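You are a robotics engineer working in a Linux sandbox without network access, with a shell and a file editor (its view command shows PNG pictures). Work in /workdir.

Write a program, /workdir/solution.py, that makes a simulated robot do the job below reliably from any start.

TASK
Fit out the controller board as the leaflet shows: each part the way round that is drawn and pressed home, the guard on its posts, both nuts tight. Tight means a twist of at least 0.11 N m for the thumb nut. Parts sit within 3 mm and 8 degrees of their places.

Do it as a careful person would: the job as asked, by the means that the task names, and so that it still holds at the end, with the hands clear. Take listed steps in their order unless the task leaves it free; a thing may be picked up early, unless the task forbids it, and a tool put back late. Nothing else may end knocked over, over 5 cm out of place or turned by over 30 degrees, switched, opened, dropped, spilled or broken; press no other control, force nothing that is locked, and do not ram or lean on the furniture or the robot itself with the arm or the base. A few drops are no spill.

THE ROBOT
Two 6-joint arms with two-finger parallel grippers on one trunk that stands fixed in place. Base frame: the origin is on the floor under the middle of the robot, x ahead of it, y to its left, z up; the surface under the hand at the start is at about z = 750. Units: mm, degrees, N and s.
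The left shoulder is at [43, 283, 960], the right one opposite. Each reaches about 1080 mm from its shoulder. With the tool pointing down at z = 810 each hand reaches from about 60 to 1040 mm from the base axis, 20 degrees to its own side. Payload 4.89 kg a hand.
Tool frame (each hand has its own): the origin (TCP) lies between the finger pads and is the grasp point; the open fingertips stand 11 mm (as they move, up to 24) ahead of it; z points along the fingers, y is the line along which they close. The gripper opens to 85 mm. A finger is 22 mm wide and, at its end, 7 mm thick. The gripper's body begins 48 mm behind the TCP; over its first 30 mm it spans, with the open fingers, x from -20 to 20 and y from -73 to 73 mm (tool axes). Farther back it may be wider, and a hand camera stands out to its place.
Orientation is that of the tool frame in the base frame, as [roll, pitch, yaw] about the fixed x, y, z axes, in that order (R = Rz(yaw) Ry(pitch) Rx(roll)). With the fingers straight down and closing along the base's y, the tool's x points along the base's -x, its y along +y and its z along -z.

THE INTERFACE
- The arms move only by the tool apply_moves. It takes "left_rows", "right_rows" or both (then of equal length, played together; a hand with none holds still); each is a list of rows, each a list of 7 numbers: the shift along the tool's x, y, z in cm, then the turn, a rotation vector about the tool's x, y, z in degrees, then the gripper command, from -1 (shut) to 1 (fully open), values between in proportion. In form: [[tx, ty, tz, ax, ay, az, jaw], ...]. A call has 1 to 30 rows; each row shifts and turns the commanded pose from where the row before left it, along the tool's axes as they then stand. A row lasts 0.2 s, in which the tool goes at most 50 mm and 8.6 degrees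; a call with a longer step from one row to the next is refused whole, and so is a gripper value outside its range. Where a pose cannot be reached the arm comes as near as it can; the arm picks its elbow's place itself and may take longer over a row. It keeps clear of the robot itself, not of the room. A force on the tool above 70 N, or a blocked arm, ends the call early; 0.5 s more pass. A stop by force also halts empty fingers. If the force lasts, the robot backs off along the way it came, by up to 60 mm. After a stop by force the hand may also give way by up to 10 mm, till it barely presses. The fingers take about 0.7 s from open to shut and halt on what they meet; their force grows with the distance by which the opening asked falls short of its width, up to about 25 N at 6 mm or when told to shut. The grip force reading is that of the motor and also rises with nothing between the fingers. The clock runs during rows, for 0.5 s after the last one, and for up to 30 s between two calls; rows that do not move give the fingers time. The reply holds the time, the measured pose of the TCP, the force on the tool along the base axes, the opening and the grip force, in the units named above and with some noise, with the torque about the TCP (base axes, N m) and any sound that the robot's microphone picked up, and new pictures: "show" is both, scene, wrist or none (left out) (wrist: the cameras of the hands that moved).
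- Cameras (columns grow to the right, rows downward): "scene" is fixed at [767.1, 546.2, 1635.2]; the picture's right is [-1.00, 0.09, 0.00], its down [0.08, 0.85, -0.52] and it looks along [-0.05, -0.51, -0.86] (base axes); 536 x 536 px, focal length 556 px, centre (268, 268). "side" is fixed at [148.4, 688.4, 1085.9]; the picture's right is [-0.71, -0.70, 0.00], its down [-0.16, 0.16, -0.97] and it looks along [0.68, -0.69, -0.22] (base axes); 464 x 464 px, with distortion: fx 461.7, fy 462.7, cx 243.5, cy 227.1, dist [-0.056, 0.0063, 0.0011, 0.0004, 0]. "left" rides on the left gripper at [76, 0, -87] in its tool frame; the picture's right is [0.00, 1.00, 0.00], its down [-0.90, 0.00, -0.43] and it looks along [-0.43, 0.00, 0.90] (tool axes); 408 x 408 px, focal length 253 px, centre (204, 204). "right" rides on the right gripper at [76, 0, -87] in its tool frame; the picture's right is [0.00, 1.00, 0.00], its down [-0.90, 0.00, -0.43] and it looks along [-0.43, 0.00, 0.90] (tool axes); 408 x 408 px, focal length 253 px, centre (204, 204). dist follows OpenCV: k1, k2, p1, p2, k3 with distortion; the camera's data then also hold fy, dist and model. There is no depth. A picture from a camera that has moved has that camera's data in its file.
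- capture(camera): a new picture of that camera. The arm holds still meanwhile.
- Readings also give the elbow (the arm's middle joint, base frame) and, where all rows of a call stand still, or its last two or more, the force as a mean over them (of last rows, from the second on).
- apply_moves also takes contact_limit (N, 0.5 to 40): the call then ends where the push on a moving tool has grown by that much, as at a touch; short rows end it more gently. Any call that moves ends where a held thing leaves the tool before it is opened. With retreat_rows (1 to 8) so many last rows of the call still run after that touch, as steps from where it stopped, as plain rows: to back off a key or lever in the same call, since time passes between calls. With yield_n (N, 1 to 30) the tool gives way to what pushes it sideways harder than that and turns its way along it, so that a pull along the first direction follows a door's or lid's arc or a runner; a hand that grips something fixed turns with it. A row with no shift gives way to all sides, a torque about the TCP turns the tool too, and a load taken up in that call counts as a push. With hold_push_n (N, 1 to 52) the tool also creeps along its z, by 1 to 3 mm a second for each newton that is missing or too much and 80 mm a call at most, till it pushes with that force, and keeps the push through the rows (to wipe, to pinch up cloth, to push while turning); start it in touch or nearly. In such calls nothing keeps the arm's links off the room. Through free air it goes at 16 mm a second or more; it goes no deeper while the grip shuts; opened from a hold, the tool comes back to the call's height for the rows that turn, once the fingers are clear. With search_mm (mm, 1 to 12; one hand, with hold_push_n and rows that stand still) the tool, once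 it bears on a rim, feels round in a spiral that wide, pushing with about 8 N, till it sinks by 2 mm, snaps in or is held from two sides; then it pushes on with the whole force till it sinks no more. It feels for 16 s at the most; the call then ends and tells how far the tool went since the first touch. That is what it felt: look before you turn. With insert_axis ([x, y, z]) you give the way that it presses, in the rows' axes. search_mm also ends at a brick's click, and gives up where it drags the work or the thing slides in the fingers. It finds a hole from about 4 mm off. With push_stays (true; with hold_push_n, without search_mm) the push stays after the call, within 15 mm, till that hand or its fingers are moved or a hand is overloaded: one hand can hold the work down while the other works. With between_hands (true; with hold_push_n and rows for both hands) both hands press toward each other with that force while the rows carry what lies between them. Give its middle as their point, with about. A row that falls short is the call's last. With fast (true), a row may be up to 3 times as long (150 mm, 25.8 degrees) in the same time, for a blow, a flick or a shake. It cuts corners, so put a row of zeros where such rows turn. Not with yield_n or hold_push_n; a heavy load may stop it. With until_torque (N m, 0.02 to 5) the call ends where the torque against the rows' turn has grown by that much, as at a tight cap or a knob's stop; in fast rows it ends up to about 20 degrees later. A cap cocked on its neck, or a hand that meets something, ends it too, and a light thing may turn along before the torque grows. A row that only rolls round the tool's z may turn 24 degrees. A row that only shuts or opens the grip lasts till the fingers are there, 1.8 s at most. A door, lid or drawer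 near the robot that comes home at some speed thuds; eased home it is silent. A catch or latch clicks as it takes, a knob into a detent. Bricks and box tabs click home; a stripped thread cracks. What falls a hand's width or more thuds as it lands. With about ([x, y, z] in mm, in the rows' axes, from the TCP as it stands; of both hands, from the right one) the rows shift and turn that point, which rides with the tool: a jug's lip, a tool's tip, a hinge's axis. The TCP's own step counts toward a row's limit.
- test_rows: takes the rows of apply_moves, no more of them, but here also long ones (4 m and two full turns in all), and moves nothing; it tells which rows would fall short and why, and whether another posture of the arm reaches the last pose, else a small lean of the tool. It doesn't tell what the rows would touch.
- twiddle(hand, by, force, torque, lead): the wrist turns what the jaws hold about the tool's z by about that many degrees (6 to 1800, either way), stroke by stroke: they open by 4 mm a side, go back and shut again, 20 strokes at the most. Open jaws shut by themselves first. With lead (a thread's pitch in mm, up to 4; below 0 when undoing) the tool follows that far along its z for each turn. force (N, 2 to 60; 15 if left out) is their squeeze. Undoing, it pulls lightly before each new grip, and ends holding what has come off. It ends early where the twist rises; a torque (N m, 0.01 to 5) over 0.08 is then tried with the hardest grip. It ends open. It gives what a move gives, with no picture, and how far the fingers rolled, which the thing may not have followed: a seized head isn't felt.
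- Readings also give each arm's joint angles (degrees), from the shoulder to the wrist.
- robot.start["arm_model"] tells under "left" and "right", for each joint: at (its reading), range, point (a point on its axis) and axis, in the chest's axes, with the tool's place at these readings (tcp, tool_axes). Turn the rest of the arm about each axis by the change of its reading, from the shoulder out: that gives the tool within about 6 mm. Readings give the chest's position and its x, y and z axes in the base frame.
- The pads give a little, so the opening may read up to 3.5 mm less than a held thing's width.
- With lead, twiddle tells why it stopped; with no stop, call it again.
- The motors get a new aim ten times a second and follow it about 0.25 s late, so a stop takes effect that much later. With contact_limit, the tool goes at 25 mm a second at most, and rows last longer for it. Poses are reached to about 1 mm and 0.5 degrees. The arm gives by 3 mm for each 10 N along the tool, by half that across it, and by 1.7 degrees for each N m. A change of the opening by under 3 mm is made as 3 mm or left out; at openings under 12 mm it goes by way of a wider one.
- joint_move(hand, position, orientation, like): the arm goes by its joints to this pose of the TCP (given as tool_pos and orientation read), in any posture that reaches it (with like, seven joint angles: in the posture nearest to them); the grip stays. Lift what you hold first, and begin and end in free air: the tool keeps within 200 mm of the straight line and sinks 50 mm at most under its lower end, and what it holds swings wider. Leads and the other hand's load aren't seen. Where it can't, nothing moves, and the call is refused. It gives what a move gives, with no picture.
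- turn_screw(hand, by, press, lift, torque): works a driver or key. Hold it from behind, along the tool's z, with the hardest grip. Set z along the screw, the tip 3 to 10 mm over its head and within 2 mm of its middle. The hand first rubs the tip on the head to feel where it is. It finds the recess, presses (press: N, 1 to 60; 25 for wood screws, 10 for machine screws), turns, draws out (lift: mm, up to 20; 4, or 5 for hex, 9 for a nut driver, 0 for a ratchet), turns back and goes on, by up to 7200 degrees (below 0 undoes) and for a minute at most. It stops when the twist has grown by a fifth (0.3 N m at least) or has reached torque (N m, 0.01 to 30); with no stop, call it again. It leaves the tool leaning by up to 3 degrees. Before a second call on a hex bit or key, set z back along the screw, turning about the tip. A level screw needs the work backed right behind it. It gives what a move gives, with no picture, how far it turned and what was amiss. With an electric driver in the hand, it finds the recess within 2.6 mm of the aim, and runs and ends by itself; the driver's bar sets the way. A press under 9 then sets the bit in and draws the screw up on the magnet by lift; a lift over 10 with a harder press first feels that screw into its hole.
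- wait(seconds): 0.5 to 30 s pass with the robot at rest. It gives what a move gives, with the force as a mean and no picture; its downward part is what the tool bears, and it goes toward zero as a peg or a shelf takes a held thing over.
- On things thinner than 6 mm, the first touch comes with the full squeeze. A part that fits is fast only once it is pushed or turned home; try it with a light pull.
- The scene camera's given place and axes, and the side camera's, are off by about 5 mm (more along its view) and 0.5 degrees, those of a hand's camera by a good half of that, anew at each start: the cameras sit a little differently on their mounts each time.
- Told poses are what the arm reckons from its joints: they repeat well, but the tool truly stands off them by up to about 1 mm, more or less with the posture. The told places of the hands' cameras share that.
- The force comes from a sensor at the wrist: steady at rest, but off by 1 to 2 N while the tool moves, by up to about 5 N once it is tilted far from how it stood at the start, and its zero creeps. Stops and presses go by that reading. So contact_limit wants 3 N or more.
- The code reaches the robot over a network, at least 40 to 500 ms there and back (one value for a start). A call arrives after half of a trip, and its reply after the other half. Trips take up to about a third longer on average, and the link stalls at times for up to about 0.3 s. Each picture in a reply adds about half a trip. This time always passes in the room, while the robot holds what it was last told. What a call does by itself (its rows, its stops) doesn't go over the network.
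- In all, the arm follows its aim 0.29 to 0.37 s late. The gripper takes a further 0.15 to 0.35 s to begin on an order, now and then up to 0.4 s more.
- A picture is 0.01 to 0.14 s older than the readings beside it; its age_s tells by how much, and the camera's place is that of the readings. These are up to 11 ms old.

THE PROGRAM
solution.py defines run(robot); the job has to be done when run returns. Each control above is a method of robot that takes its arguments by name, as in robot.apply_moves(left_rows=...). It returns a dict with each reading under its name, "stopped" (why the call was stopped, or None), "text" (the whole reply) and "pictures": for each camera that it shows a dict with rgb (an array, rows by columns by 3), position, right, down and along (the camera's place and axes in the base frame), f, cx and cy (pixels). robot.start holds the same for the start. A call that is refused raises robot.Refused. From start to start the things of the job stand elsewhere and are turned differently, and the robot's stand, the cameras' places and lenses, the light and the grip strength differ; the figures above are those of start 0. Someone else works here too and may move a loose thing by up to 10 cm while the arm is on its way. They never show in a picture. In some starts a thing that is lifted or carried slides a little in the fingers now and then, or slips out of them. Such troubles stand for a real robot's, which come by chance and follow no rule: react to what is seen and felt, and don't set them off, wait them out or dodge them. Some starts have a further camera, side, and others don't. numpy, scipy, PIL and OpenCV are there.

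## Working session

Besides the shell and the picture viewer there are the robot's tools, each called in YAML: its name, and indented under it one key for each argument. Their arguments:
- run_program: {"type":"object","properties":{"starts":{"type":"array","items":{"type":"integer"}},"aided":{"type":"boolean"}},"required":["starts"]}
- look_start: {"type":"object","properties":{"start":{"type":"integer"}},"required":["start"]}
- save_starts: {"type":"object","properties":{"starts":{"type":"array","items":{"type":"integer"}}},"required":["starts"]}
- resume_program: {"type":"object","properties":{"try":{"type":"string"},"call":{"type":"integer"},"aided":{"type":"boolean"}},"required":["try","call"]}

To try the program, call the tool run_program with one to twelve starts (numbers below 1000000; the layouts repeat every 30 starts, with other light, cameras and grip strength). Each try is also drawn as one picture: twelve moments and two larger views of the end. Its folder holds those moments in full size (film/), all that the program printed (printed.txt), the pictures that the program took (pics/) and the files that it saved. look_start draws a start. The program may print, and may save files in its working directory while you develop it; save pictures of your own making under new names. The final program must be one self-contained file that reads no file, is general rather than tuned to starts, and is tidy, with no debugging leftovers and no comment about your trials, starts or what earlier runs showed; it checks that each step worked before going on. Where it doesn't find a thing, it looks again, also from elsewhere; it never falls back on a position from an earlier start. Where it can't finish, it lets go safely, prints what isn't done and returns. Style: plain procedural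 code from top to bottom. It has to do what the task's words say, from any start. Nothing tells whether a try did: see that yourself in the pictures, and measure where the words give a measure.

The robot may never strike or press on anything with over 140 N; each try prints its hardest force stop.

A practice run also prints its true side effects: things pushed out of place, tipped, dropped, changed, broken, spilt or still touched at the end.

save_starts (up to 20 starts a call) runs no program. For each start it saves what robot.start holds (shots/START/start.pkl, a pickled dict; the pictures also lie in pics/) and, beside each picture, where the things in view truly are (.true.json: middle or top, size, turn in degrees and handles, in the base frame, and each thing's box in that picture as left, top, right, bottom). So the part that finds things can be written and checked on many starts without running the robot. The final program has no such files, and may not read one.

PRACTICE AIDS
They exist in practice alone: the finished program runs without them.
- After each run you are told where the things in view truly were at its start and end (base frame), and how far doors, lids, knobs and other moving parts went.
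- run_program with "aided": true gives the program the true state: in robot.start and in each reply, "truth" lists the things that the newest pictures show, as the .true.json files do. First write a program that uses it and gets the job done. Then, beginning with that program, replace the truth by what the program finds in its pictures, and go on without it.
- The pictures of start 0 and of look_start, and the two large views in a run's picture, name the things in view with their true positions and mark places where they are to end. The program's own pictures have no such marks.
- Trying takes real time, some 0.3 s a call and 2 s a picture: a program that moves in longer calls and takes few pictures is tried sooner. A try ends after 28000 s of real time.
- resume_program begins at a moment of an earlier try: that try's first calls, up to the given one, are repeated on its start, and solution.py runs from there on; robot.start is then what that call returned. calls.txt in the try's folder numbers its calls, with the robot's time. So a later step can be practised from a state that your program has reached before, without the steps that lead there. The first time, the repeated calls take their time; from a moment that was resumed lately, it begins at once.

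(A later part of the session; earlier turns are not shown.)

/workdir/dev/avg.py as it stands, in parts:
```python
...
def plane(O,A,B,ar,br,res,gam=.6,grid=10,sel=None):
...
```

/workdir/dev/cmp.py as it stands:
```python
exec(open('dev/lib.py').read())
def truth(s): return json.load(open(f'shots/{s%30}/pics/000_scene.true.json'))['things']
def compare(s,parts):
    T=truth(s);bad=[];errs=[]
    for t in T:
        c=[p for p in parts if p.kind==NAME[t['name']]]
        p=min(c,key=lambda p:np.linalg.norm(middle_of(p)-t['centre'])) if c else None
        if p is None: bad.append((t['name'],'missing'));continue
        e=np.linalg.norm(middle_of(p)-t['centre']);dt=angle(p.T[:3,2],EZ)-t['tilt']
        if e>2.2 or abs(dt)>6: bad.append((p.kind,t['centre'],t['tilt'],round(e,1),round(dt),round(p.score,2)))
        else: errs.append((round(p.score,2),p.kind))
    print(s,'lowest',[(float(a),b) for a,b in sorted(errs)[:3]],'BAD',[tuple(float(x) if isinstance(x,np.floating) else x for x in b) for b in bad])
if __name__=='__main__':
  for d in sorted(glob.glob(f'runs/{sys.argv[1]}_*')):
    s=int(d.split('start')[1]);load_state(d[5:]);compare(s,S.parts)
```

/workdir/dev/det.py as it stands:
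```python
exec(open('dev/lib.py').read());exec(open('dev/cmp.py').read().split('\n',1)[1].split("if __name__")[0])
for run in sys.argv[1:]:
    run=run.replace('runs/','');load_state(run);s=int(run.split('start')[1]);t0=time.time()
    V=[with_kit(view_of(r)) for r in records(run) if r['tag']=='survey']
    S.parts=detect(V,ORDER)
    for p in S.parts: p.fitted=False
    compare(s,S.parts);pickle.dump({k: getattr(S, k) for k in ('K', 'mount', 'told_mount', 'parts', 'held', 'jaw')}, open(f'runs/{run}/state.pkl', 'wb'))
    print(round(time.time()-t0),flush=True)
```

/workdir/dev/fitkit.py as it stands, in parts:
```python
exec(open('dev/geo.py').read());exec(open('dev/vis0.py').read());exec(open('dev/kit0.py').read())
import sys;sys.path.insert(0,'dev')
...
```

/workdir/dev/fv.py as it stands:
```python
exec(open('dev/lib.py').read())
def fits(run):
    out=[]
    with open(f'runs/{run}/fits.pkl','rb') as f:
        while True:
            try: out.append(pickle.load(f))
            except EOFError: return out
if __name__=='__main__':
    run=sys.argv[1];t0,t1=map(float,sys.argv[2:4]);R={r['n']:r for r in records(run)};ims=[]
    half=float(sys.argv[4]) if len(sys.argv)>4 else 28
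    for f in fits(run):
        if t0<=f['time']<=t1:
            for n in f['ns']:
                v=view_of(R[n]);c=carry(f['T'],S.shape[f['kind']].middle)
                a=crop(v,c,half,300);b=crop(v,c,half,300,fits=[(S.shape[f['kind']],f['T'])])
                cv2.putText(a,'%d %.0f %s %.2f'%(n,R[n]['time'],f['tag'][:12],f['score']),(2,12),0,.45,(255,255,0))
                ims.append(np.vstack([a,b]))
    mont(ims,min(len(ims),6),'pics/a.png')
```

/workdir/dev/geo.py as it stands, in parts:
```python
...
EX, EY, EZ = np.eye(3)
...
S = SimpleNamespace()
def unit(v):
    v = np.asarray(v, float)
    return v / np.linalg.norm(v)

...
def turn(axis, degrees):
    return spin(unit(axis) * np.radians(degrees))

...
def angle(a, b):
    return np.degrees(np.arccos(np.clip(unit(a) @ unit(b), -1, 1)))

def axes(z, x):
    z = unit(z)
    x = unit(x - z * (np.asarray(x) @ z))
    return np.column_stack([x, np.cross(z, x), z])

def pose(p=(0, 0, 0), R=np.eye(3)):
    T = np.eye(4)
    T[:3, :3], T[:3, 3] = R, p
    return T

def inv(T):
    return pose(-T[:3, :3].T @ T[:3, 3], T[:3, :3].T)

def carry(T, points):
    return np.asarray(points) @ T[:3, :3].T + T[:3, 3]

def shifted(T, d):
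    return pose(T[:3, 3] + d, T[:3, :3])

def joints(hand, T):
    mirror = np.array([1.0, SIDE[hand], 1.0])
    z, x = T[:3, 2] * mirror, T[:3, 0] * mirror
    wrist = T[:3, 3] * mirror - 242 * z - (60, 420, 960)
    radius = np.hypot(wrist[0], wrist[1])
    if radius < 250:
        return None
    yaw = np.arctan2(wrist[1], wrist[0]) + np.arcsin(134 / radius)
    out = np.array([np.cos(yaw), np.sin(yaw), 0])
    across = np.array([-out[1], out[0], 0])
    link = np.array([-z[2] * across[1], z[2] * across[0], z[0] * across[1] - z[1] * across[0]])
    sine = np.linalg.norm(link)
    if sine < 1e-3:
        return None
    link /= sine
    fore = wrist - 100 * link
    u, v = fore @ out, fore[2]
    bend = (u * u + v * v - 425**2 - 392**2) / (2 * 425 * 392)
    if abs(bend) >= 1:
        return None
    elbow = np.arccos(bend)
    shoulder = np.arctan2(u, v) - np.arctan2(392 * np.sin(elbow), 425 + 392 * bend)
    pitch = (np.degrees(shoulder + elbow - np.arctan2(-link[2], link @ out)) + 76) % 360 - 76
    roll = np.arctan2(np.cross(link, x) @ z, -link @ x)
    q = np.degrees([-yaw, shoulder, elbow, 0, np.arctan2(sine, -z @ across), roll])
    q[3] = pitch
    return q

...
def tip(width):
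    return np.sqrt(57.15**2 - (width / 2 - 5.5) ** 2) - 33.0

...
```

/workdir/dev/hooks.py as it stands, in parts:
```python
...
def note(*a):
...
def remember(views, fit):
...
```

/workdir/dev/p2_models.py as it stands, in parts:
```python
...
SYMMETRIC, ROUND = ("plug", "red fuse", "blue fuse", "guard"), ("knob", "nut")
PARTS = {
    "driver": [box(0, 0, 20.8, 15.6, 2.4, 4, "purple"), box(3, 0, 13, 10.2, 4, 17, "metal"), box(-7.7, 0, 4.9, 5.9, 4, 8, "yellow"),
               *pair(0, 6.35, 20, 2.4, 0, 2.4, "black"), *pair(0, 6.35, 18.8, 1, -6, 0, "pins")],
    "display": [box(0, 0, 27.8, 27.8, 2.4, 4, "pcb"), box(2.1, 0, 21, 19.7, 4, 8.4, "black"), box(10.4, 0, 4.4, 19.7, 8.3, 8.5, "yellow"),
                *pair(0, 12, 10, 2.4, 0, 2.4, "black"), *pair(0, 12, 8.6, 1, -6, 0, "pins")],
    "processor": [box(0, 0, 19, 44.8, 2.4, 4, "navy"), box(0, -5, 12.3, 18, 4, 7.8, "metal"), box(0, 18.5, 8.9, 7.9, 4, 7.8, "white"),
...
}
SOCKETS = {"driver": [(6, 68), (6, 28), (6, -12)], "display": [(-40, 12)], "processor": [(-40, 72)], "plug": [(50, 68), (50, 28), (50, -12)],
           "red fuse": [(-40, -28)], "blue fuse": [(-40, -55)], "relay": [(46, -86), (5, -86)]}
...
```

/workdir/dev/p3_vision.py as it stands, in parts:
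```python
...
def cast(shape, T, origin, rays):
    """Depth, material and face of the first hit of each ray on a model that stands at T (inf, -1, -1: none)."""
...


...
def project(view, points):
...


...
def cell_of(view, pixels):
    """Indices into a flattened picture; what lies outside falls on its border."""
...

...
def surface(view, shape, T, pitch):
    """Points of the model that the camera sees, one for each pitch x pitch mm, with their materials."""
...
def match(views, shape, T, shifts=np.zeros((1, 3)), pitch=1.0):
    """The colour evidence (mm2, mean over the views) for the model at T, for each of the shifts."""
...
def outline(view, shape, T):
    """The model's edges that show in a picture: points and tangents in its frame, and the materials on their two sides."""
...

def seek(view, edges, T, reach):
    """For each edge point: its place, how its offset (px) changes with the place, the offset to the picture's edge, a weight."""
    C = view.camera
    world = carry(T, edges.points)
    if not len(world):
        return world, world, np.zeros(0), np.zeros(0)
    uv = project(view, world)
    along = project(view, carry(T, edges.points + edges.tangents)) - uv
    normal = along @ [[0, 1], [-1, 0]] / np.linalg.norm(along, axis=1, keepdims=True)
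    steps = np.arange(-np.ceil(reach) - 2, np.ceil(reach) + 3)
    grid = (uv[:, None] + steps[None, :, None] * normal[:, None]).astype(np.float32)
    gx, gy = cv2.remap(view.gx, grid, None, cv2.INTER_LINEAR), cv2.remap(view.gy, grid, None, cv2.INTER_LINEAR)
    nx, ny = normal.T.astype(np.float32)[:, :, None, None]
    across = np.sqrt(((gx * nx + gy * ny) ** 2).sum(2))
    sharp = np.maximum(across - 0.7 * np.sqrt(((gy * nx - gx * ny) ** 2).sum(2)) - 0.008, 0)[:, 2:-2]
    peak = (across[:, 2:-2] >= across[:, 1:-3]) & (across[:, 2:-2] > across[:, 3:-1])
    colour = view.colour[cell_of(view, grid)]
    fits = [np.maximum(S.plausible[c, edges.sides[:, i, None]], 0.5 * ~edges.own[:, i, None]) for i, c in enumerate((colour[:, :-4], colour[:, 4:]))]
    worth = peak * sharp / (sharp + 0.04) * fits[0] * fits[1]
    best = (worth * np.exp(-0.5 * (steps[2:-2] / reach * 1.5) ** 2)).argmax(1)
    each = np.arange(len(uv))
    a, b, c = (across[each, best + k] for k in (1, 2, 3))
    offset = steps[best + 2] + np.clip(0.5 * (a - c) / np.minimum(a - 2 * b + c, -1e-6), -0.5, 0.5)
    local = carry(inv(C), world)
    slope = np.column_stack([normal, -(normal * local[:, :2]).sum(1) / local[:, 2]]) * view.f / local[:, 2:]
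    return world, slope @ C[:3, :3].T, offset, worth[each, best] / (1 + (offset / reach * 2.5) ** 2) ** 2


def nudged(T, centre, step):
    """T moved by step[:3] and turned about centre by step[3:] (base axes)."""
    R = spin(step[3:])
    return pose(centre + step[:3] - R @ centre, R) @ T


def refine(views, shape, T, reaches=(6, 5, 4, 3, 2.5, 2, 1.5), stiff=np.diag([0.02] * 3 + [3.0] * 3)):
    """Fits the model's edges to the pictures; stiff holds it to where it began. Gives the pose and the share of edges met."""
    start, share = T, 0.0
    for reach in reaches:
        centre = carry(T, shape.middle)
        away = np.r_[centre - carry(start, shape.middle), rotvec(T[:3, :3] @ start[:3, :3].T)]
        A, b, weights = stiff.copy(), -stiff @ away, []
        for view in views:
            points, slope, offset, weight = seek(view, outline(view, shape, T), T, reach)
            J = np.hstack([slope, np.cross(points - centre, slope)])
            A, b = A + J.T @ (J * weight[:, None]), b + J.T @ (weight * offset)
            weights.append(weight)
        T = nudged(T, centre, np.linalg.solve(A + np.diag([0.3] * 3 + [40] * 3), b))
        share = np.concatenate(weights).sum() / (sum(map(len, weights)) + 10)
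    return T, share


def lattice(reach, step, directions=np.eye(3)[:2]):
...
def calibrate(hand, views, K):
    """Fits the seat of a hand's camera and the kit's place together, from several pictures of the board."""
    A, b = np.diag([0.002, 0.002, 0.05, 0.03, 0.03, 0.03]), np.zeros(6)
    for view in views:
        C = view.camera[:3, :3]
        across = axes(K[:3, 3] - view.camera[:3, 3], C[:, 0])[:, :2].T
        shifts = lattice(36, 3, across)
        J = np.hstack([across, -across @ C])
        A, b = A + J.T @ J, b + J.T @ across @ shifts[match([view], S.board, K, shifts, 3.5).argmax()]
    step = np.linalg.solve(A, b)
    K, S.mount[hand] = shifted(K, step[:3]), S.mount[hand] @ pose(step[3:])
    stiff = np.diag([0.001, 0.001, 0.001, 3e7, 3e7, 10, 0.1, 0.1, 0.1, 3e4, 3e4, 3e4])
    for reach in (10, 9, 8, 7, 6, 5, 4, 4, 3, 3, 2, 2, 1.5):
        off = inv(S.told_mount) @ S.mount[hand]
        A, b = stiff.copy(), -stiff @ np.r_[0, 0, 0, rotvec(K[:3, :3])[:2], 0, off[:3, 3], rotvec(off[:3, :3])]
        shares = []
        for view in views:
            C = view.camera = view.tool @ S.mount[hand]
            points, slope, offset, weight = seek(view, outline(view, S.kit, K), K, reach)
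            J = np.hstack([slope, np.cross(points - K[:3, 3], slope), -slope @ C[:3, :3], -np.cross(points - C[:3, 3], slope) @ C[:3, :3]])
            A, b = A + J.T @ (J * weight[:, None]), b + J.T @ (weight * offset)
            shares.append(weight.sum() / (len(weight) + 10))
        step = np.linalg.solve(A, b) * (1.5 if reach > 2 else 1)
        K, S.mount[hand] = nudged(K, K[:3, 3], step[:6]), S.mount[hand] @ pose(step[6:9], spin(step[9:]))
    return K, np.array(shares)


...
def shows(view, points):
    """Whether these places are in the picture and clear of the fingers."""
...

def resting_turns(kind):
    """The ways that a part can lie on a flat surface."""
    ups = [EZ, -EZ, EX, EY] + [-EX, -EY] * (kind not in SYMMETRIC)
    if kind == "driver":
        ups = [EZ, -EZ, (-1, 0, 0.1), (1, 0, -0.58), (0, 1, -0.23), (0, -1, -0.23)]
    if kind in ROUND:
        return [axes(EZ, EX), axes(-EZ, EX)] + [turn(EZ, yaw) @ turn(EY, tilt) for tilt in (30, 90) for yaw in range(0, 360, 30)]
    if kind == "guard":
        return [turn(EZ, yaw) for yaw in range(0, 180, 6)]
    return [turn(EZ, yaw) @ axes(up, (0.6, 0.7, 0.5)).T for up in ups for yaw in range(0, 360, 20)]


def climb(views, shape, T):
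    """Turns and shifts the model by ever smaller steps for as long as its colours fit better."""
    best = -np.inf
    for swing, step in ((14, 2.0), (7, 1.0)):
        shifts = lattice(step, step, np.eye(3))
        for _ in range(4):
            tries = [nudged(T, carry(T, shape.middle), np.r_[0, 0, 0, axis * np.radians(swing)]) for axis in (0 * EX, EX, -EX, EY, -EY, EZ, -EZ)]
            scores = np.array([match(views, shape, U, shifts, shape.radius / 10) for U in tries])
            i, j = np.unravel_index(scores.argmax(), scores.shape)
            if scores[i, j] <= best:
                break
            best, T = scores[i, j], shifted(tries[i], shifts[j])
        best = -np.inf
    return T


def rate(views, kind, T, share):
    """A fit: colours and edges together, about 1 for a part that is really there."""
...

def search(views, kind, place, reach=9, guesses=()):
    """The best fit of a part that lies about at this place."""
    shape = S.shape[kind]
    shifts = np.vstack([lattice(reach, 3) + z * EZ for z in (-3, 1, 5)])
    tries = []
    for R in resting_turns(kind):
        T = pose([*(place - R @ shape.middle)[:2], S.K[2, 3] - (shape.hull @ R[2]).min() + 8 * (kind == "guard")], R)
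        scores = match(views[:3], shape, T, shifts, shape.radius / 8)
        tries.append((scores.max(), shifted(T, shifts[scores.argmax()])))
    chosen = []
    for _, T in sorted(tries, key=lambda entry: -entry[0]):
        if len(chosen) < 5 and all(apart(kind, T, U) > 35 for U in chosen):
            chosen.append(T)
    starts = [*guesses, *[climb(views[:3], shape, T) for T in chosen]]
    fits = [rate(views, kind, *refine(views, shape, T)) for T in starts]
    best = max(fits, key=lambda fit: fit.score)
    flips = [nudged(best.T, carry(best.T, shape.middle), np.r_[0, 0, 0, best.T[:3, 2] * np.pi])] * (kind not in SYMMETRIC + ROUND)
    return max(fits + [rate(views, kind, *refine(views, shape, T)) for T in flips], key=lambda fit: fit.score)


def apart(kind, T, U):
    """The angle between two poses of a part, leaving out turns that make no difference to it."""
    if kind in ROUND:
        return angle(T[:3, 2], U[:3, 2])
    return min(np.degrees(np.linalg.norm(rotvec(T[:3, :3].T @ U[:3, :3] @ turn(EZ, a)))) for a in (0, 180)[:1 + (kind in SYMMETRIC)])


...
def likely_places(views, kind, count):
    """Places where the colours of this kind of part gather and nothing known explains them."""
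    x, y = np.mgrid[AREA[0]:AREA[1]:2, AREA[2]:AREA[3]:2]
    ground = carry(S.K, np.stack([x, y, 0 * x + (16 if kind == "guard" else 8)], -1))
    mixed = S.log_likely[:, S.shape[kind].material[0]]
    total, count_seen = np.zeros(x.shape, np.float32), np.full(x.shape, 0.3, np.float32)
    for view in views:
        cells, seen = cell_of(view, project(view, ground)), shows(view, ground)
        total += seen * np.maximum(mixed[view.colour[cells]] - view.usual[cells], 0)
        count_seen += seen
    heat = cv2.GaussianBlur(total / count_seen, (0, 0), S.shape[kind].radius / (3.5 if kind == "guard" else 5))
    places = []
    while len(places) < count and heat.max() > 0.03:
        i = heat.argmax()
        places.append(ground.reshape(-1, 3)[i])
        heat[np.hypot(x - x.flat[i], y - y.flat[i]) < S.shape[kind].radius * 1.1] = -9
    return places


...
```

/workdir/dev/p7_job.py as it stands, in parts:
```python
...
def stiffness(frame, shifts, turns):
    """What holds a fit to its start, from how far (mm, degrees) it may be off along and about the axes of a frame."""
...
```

View /workdir/pics/a.png

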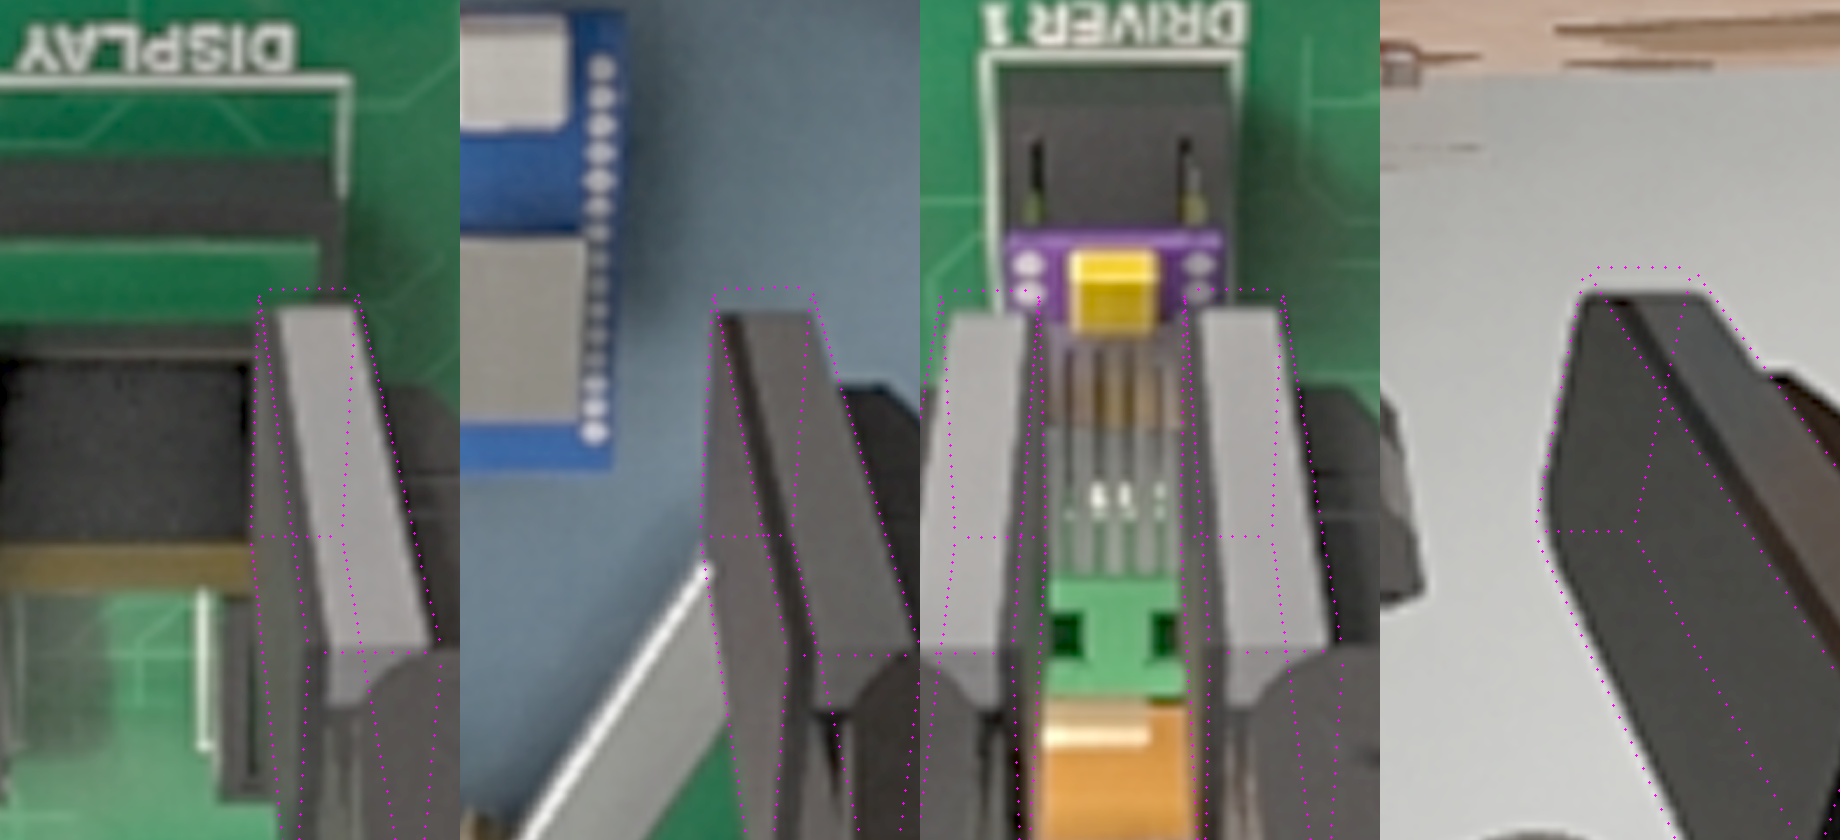

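run_program:
  starts: [0]
  aided: true

```text
start 0: the program ran to its end; ended at 94 s after 61 calls; force stops 0; side effects: none; picture: runs/011_start0/film.png
truly, at the start (base frame, mm): driver guard middle [815.0, -175.0, 768.0], turned 0.0 degrees; processor module middle [714.0, 240.0, 761.0], turned -64.0 degrees; display module middle [700.0, 300.0, 760.0], turned 61.0 degrees; driver module middle [717.0, -29.0, 761.0], turned 35.0 degrees; driver module middle [751.0, 324.0, 761.0], turned 137.0 degrees; driver module middle [829.0, 372.0, 764.0], turned 24.0 degrees; terminal plug middle [885.0, 370.0, 760.0], turned -6.0 degrees; terminal plug middle [711.0, 345.0, 760.0], turned -155.0 degrees; terminal plug middle [767.0, 371.0, 760.0], turned -121.0 degrees; red fuse middle [886.0, -125.0, 757.0], turned 28.0 degrees; blue fuse middle [794.0, -126.0, 757.0], turned 20.0 degrees; relay middle [864.0, -45.0, 762.0], turned -127.0 degrees; relay middle [888.0, -229.0, 760.0], turned 86.0 degrees; speed knob middle [835.0, -130.0, 762.0], turned 116.0 degrees; thumb nut middle [809.0, 244.0, 760.0], turned -47.0 degrees; thumb nut middle [723.0, 156.0, 760.0], turned -15.0 degrees
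truly, at the end (base frame, mm): driver guard middle [815.0, -175.0, 768.0], turned 0.0 degrees; processor module middle [714.0, 240.0, 761.0], turned -64.0 degrees; display module middle [700.0, 300.0, 760.0], turned 59.0 degrees; driver module middle [717.0, -29.0, 761.0], turned 35.0 degrees; driver module middle [751.0, 324.0, 761.0], turned 137.0 degrees; driver module middle [829.0, 372.0, 764.0], turned 28.0 degrees; terminal plug middle [885.0, 370.0, 760.0], turned -6.0 degrees; terminal plug middle [711.0, 345.0, 760.0], turned -155.0 degrees; terminal plug middle [767.0, 371.0, 760.0], turned -121.0 degrees; red fuse middle [886.0, -125.0, 757.0], turned 25.0 degrees; blue fuse middle [794.0, -126.0, 757.0], turned 19.0 degrees; relay middle [864.0, -45.0, 762.0], turned -127.0 degrees; relay middle [888.0, -229.0, 760.0], turned 86.0 degrees; speed knob middle [835.0, -130.0, 762.0], turned 116.0 degrees; thumb nut middle [809.0, 244.0, 760.0], turned -47.0 degrees; thumb nut middle [723.0, 156.0, 760.0], turned -15.0 degrees
```

```bash
cd /workdir; grep -v '^right_\|^chest\|elbow\|joint' runs/011_start0/log.txt | cut -c1-200
```

```text
    3.8 time: 3.8
left_tool_pos: [727.7, 99.9, 799.8]
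left_orientation: [-179.9, -0.1, -179.9]
left_wrist_force: [0.1, 0.0, -0.2]
left_mean force: [0.56, -0.07, -0.51]
left_moment: [-0.01, 0.01, 0.0]
left_width: 0.0
left_gripper_force: 14.9
    3.8 zero rows
    5.0    [727.7, 99.9, 799.9] [-179.9, -0.1, -179.9] [0.1, 0.5, -0.3] None
    6.2    [727.7, 99.9, 799.9] [-179.9, -0.1, -179.9] [0.0, 0.2, -0.4] None
    7.3    [727.7, 99.9, 799.9] [-179.9, -0.1, -179.9] [0.2, 0.6, -0.4] None
    8.5    [727.7, 99.9, 799.9] [-179.9, -0.1, -179.9] [0.3, 0.2, -0.1] None
    9.7    [727.7, 99.9, 799.9] [-179.9, -0.1, -179.9] [0.0, 0.2, -0.5] None
   10.9    [727.7, 99.9, 799.9] [-179.9, -0.1, -179.9] [0.2, 0.3, -0.4] None
   10.9 wait
   12.6    [727.7, 99.9, 799.9]
   14.3    [727.7, 99.9, 799.9]
   14.3 0.3 mm in y
   15.7    [727.7, 99.9, 799.9] [-179.9, -0.1, -179.9] [-0.1, 0.1, -0.1] None
   17.0    [727.7, 101.1, 800.0] [-179.9, -0.1, -179.9] [0.0, 0.8, -0.6] None
   18.4    [727.7, 101.1, 800.0] [-179.9, -0.1, -179.9] [0.3, 0.3, -0.2] None
   19.8    [727.7, 101.1, 800.0] [-179.9, -0.1, -179.9] [0.1, 0.8, -0.6] None
   21.2    [727.7, 102.0, 800.1] [-179.9, -0.1, -179.9] [-0.1, -0.4, 0.0] None
   22.6    [727.7, 101.9, 800.1] [-179.9, -0.1, -179.9] [-0.1, -0.2, -0.1] None
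   24.0    [727.7, 101.9, 800.1] [-179.9, -0.1, -179.9] [0.0, -0.3, -0.1] None
   25.4    [727.7, 101.9, 800.1] [-179.9, -0.1, -179.9] [-0.1, -0.4, 0.0] None
   25.4 0.3 mm in z
   26.7    [727.7, 101.9, 800.1] [-179.9, -0.1, -179.9] [0.2, -0.2, 0.1] None
   28.1    [727.7, 101.9, 800.1] [-179.9, -0.1, -179.9] [0.1, -0.4, 0.0] None
   29.6    [727.8, 102.8, 799.0] [-179.9, -0.1, -179.9] [0.0, -0.6, -0.4] None
   30.9    [727.8, 102.7, 799.1] [-179.9, -0.1, -179.9] [0.0, -0.4, -0.2] None
   32.3    [727.8, 102.7, 799.1] [-179.9, -0.1, -179.9] [-0.1, -0.4, -0.2] None
   33.8    [727.8, 102.7, 799.0] [-179.9, -0.1, -179.9] [0.0, -0.4, -0.6] None
   35.1    [728.0, 102.7, 798.1] [-179.9, -0.1, -179.9] [0.1, -0.1, -0.2] None
   36.5    [728.0, 102.7, 798.2] [-179.9, -0.1, -179.9] [0.4, -0.3, 0.1] None
   36.5 2 mm in z
   37.9    [728.1, 102.9, 795.9] [-179.9, -0.1, -179.9] [0.2, -0.3, -0.2] None
   39.3    [728.0, 102.8, 793.8] [-179.9, -0.1, -179.9] [-0.2, -0.1, -0.3] None
   40.7    [727.8, 102.6, 791.8] [-179.9, -0.1, -179.9] [0.0, -0.2, 0.0] None
   42.1    [728.0, 102.8, 790.0] [-179.9, -0.1, -179.9] [0.3, -0.6, 0.2] None
   43.5    [727.7, 102.8, 787.8] [-179.9, -0.1, -179.9] [-0.1, -0.1, 0.0] None
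   44.9    [727.6, 102.9, 785.7] [-179.9, -0.1, -179.9] [-0.1, -0.2, -0.2] None
   44.9 2 mm in z, limit
   46.5    [727.9, 102.7, 788.4] [-179.9, -0.1, -179.9] [-0.1, -0.3, -0.3] None
   48.1    [727.6, 102.8, 790.2] [-179.9, -0.1, -179.9] [0.2, -0.3, -0.5] None
   49.7    [727.9, 102.9, 791.9] [-179.9, -0.1, -179.9] [-0.2, 0.4, -0.7] None
   51.3    [727.6, 102.9, 794.0] [-179.9, -0.1, -179.9] [-0.1, 0.8, -0.7] None
   53.1 touch 0 0.0 23.884729936952326 [728.4  99.7 782.6]
   56.7    [728.2, 99.8, 778.1] [-179.9, -0.1, -179.9] [-0.5, 0.0, 1.4] stopped in row 15 (left hand): the force on the tool changed by as much as was asked; the commanded pose now lies on the row's l
   56.7 time: 56.7
left_tool_pos: [728.2, 99.8, 778.1]
left_orientation: [-179.9, -0.1, -179.9]
left_wrist_f
   58.1    [728.3, 99.8, 778.2] [-179.9, -0.1, -179.9] [-0.3, 0.0, 0.2] None
   59.5    [728.3, 99.8, 778.2] [-179.9, -0.1, -179.9] [-0.3, -0.1, 0.1] None
   60.9    [728.3, 99.8, 778.1] [-179.9, -0.1, -179.9] [-0.2, 0.1, 2.8] None
   62.3    [728.2, 99.8, 778.1] [-179.9, 0.0, -179.9] [-1.2, 0.5, 4.9] None
   63.6    [728.2, 99.8, 778.1] [-179.9, 0.0, -179.9] [-1.6, 0.5, 7.1] None
   65.1    [728.2, 99.8, 778.1] [-179.9, 0.0, -179.9] [-1.0, 0.2, 4.8] None
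   66.4    [728.3, 99.8, 778.1] [-179.9, -0.1, -179.9] [-0.6, -0.1, 2.9] None
   67.8    [728.1, 99.8, 778.2] [-179.9, -0.1, -179.9] [-0.1, 0.1, 0.3] None
   69.2    [727.9, 99.5, 779.1] [-179.9, -0.1, -179.9] [0.3, -0.1, 0.1] None
   71.0 touch 20 20.0 23.97255918422482 [729.1 100.5 783.1]
   74.6    [728.8, 100.4, 778.4] [179.7, 0.3, 179.6] [0.3, -0.5, 0.4] stopped in row 14 (left hand): the force on the tool changed by as much as was asked; the commanded pose now lies on the row's lin
   74.6 time: 74.6
left_tool_pos: [728.8, 100.4, 778.4]
left_orientation: [179.7, 0.3, 179.6]
left_wrist_for
   76.0    [728.8, 100.4, 778.4] [179.7, 0.3, 179.6] [-0.1, -0.2, 0.1] None
   77.4    [728.8, 100.4, 778.4] [179.7, 0.3, 179.6] [0.2, -0.3, 0.1] None
   78.7    [728.8, 100.4, 778.3] [179.8, 0.3, 179.6] [0.2, 0.0, 2.6] None
   80.1    [728.8, 100.4, 778.2] [179.8, 0.3, 179.6] [-0.4, 0.1, 5.0] None
   81.5    [728.8, 100.4, 778.2] [179.8, 0.3, 179.6] [-1.0, 0.4, 6.9] None
   82.9    [728.8, 100.4, 778.2] [179.8, 0.3, 179.6] [-0.6, 0.3, 5.1] None
   84.3    [728.8, 100.4, 778.3] [179.8, 0.3, 179.6] [0.0, 0.0, 3.1] None
   85.7    [728.7, 100.4, 778.4] [179.7, 0.3, 179.6] [0.2, -0.2, 0.7] None
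   87.1    [728.5, 100.6, 779.5] [179.7, 0.3, 179.6] [0.3, 0.1, -0.2] None
   87.1 push
   89.9    [728.9, 100.0, 778.1] [179.7, 0.2, 179.6] [-4.6, 2.0, 16.2] None
   89.9  85.2
   91.1    [728.9, 100.0, 778.1] [179.7, 0.2, 179.6] [-4.9, 2.2, 16.3] None
   92.3    [728.9, 100.0, 778.1] [179.7, 0.2, 179.6] [-4.6, 2.0, 16.5] None
```

```bash
cd /workdir; export OMP_NUM_THREADS=1; python dev/fv.py 010_start0 685 770 30; cp pics/a.png pics/b.png; python dev/fv.py 010_start5 150 180 26
```

```text
(no output)
```

View /workdir/pics/b.png

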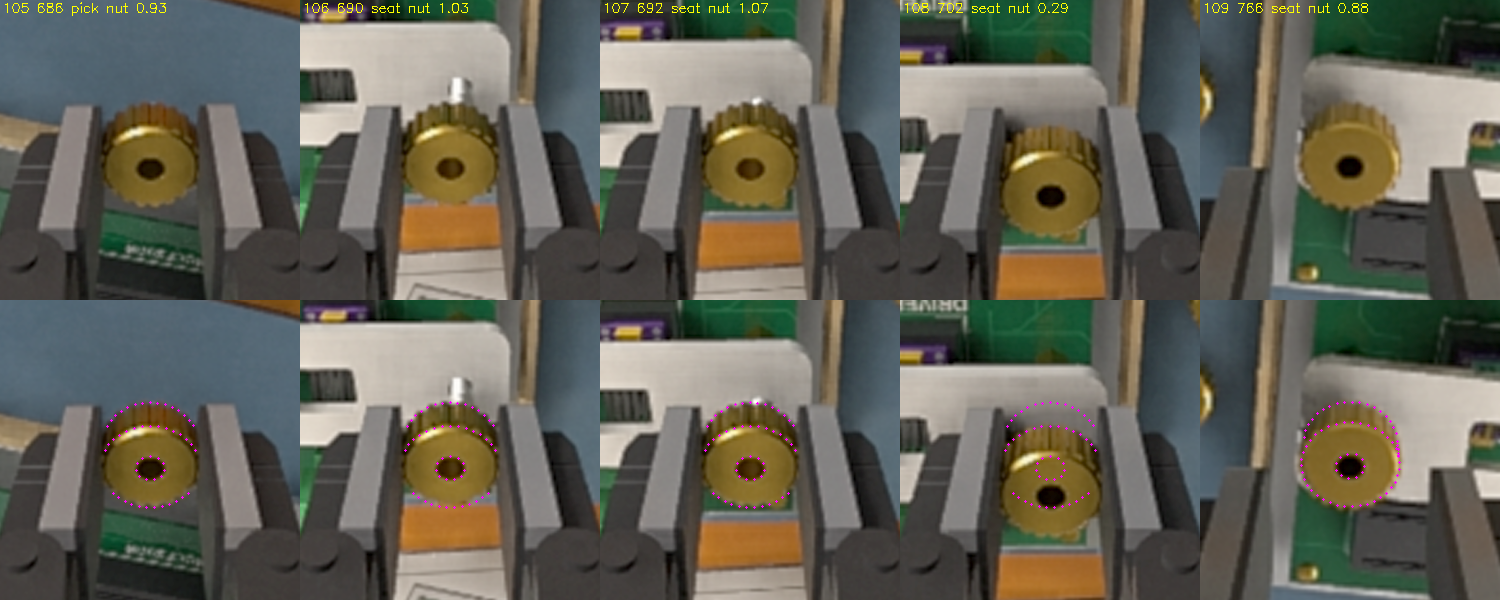

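View /workdir/pics/a.png

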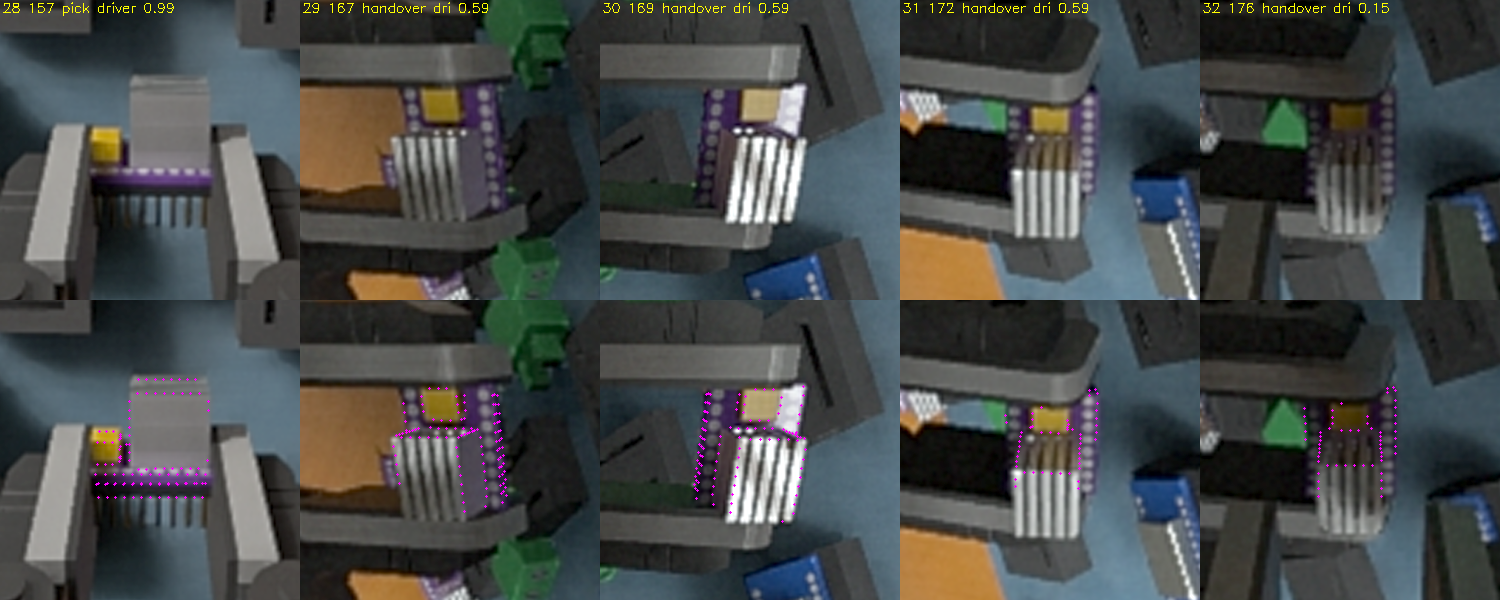

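```bash
cd /workdir
python - <<'E'
p='dev/geo.py'; s=open(p).read()
s=s.replace("""    if abs(bend) >= 1:
        return None
""","""    if abs(bend) >= 1 or v < -90:
        return None
""")
open(p,'w').write(s)

p='dev/p3_vision.py'; s=open(p).read()
a=s.index("def seek("); b=s.index("def nudged(")
s=s[:a]+'''def profiles(view, shape, T, reach):
    """For each edge point that shows: how its offset (px) changes as the model shifts and turns, the picture's contrast
    along a line across the edge, and how well each spot on that line would do as this edge."""
    C, edges = view.camera, outline(view, shape, T)
    world = carry(T, edges.points)
    if not len(world):
        return world, world, np.zeros((0, 2 * reach + 5)), np.zeros((0, 2 * reach + 1))
    uv = project(view, world)
    along = project(view, carry(T, edges.points + edges.tangents)) - uv
    normal = along @ [[0, 1], [-1, 0]] / np.linalg.norm(along, axis=1, keepdims=True)
    grid = (uv[:, None] + np.arange(-reach - 2, reach + 3)[None, :, None] * normal[:, None]).astype(np.float32)
    gx, gy = cv2.remap(view.gx, grid, None, cv2.INTER_LINEAR), cv2.remap(view.gy, grid, None, cv2.INTER_LINEAR)
    nx, ny = normal.T.astype(np.float32)[:, :, None, None]
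    across = np.sqrt(((gx * nx + gy * ny) ** 2).sum(2))
    sharp = np.maximum(across - 0.7 * np.sqrt(((gy * nx - gx * ny) ** 2).sum(2)) - 0.008, 0)[:, 2:-2]
    peak = (across[:, 2:-2] >= across[:, 1:-3]) & (across[:, 2:-2] > across[:, 3:-1])
    colour = view.colour[cell_of(view, grid)]
    fits = [np.maximum(S.plausible[c, edges.sides[:, i, None]], 0.5 * ~edges.own[:, i, None]) for i, c in enumerate((colour[:, :-4], colour[:, 4:]))]
    local = carry(inv(C), world)
    slope = np.column_stack([normal, -(normal * local[:, :2]).sum(1) / local[:, 2]]) * view.f / local[:, 2:]
    return world, slope @ C[:3, :3].T, across, peak * sharp / (sharp + 0.04) * fits[0] * fits[1]


def seek(view, shape, T, reach):
    """For each edge point: its place, how its offset changes with the place, the offset to the picture's edge, a weight."""
    whole = int(np.ceil(reach))
    points, slope, across, worth = profiles(view, shape, T, whole)
    best = (worth * np.exp(-0.5 * (np.arange(-whole, whole + 1) / reach * 1.5) ** 2)).argmax(1)
    each = np.arange(len(points))
    a, b, c = (across[each, best + k] for k in (1, 2, 3))
    offset = best - whole + np.clip(0.5 * (a - c) / np.minimum(a - 2 * b + c, -1e-6), -0.5, 0.5)
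    return points, slope, offset, worth[each, best] / (1 + (offset / reach * 2.5) ** 2) ** 2


def vote(views, shape, T, shifts, reach=14):
    """T moved by that one of the shifts which lays the most of the model's edges on edges in the pictures."""
    total = -0.01 * np.linalg.norm(shifts, axis=1)
    for view in views:
        points, slope, _, worth = profiles(view, shape, T, reach)
        worth = np.pad(worth, ((0, 0), (2, 2)))
        worth = np.maximum(worth, 0.55 * (np.roll(worth, 1, 1) + np.roll(worth, -1, 1)))
        total += np.take_along_axis(worth, np.clip(np.rint(slope @ shifts.T).astype(int) + reach + 2, 0, 2 * reach + 4), 1).sum(0)
    return shifted(T, shifts[total.argmax()])


'''+s[b:]
s=s.replace("seek(view, outline(view, shape, T), T, reach)","seek(view, shape, T, reach)").replace("seek(view, outline(view, S.kit, K), K, reach)","seek(view, S.kit, K, reach)")
s=s.replace('''def refine(views, shape, T, reaches=(6, 5, 4, 3, 2.5, 2, 1.5), stiff=np.diag([0.02] * 3 + [3.0] * 3)):''','''def stiffness(R, shifts, turns):
    """What holds a fit to its start, from how far (mm, degrees) it may stray along and about these axes."""
    both = np.kron(np.eye(2), R)
    return both @ np.diag(np.r_[shifts, np.radians(turns)] ** -2.0) @ both.T


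def refine(views, shape, T, reaches=(6, 5, 4, 3, 2.5, 2, 1.5), stiff=np.diag([0.02] * 3 + [3.0] * 3)):''')
a=s.index("def resting_turns("); b=s.index("def climb(")
s=s[:a]+'''def resting_turns(kind):
    """The ways that a part can lie on a flat surface."""
    if kind in ROUND:
        return [axes(EZ, EX), axes(-EZ, EX)] + [turn(EZ, yaw) @ turn(EY, tilt) for tilt in (30, 90) for yaw in range(0, 360, 30)]
    if kind == "guard":
        return [turn(EZ, yaw) for yaw in range(0, 180, 6)]
    ups = [up for up in UPS[kind] if kind not in SYMMETRIC or up[0] + up[1] >= 0]
    return [turn(EZ, yaw) @ axes(up, (0.6, 0.7, 0.5)).T for up in ups for yaw in range(0, 360, 20)]


def levelled(kind, T):
    """The pose turned about the part's middle so that it rests on its nearest face."""
    up = min((T[:3, :3] @ unit(up) for up in UPS[kind]), key=lambda up: angle(up, EZ))
    return nudged(T, carry(T, S.shape[kind].middle), np.r_[0, 0, 0, unit(np.cross(up, EZ) + 1e-12) * np.radians(angle(up, EZ))])


def ground(places):
    """The height of the kit under these places."""
    top = np.mean(places, 0) + 5000 * EZ
    rays = places - top
    return top[2] + np.minimum(cast(S.kit, S.K, top, rays)[0], 1.01) * rays[:, 2]


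'''+s[b:]
a=s.index("def search("); b=s.index("def apart(")
s=s[:a]+'''def polish(views, kind, T):
    """Fits a part freely from near T."""
    shape = S.shape[kind]
    T = refine(views, shape, T, (6, 5, 4))[0]
    return rate(views, kind, *refine(views, shape, vote(views, shape, T, lattice(3, 0.75, np.eye(3))), (3, 2.5, 2, 1.5)))


def best_starts(views, kind, poses, shifts, count):
    """Those of the poses, each at its best shift, whose colours fit best and that differ from each other."""
    shape, tries, chosen = S.shape[kind], [], []
    for T in poses:
        scores = match(views[:3], shape, T, shifts, shape.radius / 8)
        tries.append((scores.max(), shifted(T, shifts[scores.argmax()])))
    for _, T in sorted(tries, key=lambda entry: -entry[0]):
        if len(chosen) < count and all(apart(kind, T, U) > 35 for U in chosen):
            chosen.append(T)
    return [climb(views[:3], shape, T) for T in chosen]


def search(views, kind, place, reach=9, guesses=()):
    """The best fit of a part that lies about at this place. In doubt it is taken to rest on a face, and to be upright."""
    shape = S.shape[kind]
    floor = ground(place + lattice(8, 8))
    low = max(floor.min(), S.K[2, 3]) + 8 * (kind == "guard")
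    shifts = np.vstack([lattice(reach, 3) + z * EZ for z in np.arange(-3, max(6, min(floor.max() - low, 12)), 4)])
    poses = [pose([*(place - R @ shape.middle)[:2], low - (shape.hull @ R[2]).min()], R) for R in resting_turns(kind)]
    fits = [polish(views, kind, T) for T in [*guesses, *best_starts(views, kind, poses, shifts, 5)]]
    T = max(fits, key=lambda fit: fit.score).T
    if kind not in SYMMETRIC:
        fits.append(polish(views, kind, nudged(T, carry(T, shape.middle), np.r_[0, 0, 0, T[:3, 0 if kind in ROUND else 2] * np.pi])))
    best = max(fits, key=lambda fit: fit.score * (1 + 0.04 * fit.T[2, 2] * (kind in ROUND)))
    flat = rate(views, kind, *refine(views, shape, levelled(kind, best.T), (3, 2.5, 2, 1.5), stiffness(np.eye(3), (7, 7, 7), (0.03, 0.03, 30))))
    return flat if flat.score > 0.95 * best.score else best


'''+s[b:]
s=s.replace("""    ground = carry(S.K, np.stack([x, y, 0 * x + (16 if kind == "guard" else 8)], -1))""","""    plane = carry(S.K, np.stack([x, y, 8.0 + 8 * (kind == "guard") + 13 * ((np.abs(x) < 65) & (np.abs(y) < 110))], -1))""")
s=s.replace("cells, seen = cell_of(view, project(view, ground)), shows(view, ground)","cells, seen = cell_of(view, project(view, plane)), shows(view, plane)").replace("places.append(ground.reshape(-1, 3)[i])","places.append(plane.reshape(-1, 3)[i])")
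open(p,'w').write(s)

p='dev/p2_models.py'; s=open(p).read()
s=s.replace('''SOCKETS = {''','''# Which of its directions can point up when a part rests on a flat surface.
UPS = dict.fromkeys(PARTS, [EZ, -EZ, EX, -EX, EY, -EY])
UPS.update(driver=[EZ, -EZ, (-1, 0, 0.1), (1, 0, -0.58), (0, 1, -0.23), (0, -1, -0.23)], knob=[EZ, -EZ], nut=[EZ, -EZ], guard=[EZ],
           display=[EZ, -EZ, (0.65, 0, 1), (-0.65, 0, 1), (0, 1, 0.25), (0, -1, 0.25)])
SOCKETS = {''',1)
open(p,'w').write(s)
E
export OMP_NUM_THREADS=1; (python dev/det.py runs/008_start{0,1,4,6} > /tmp/d1.txt 2>&1 &  python dev/det.py runs/008_start{7,10,22,26} > /tmp/d2.txt 2>&1; wait); cat /tmp/d1.txt /tmp/d2.txt | cut -c1-600
python - <<'E'
import json,glob,collections
C=collections.defaultdict(list)
for s in range(30):
    for t in json.load(open(f'/workdir/shots/{s}/pics/000_scene.true.json'))['things']: C[t['name']].append(t['tilt'])
for k,v in C.items(): print(k,sorted(collections.Counter(v).items()))
E
```

```text
0 lowest [(0.74, 'driver'), (0.86, 'relay'), (0.9, 'guard')] BAD []
23
1 lowest [(0.64, 'nut'), (0.77, 'driver'), (0.78, 'driver')] BAD []
17
4 lowest [(0.71, 'knob'), (0.83, 'plug'), (0.87, 'driver')] BAD [('nut', [753.0, 310.0, 760.0], 0, 0.9, 6, 1.1)]
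16
6 lowest [(0.69, 'relay'), (0.8, 'nut'), (0.85, 'driver')] BAD [('relay', [732.0, -45.0, 762.0], 90, 2.3, -1, 0.77)]
19
7 lowest [(0.68, 'relay'), (0.71, 'driver'), (0.74, 'relay')] BAD [('driver', [961.0, 270.0, 757.0], 103, 3.2, 0, 0.77), ('red fuse', [879.0, -231.0, 757.0], 90, 0.5, -8, 0.97), ('blue fuse', [828.0, -212.0, 757.0], 90, 0.5, -7, 0.99)]
22
10 lowest [(0.71, 'driver'), (0.89, 'driver'), (0.92, 'processor')] BAD [('display', [704.0, 256.0, 759.0], 10, 2.4, -1, 0.98), ('relay', [781.0, -436.0, 758.0], 90, 3.5, 0, 1.16), ('nut', [691.0, 88.0, 756.0], 4, 281.7, -4, 1.07)]
18
22 lowest [(0.87, 'nut'), (0.9, 'plug'), (0.93, 'display')] BAD [('blue fuse', [706.0, -174.0, 756.0], 99, 0.5, -8, 1.25)]
17
26 lowest [(0.57, 'driver'), (0.68, 'display'), (0.71, 'plug')] BAD []
18
driver guard [(0, 30)]
processor module [(0, 13), (7, 2), (8, 3), (9, 1), (11, 3), (13, 1), (15, 2), (17, 1), (180, 4)]
display module [(0, 11), (10, 10), (21, 1), (22, 1), (30, 4), (31, 2), (33, 1)]
driver module [(0, 2), (81, 1), (85, 4), (88, 1), (91, 1), (96, 1), (100, 1), (101, 2), (102, 1), (103, 70), (108, 1), (120, 4), (180, 1)]
terminal plug [(0, 2), (73, 2), (77, 1), (80, 1), (84, 1), (85, 2), (90, 72), (93, 1), (97, 2), (99, 1), (100, 3), (102, 1), (104, 1)]
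red fuse [(80, 1), (88, 1), (90, 27), (97, 1)]
blue fuse [(88, 1), (90, 28), (99, 1)]
relay [(0, 1), (83, 1), (85, 1), (87, 1), (90, 45), (91, 1), (94, 1), (95, 2), (96, 3), (99, 1), (100, 3)]
speed knob [(0, 24), (13, 1), (17, 1), (20, 3), (24, 1)]
thumb nut [(0, 46), (4, 5), (5, 1), (24, 1), (27, 2), (31, 2), (37, 2), (39, 1)]
```

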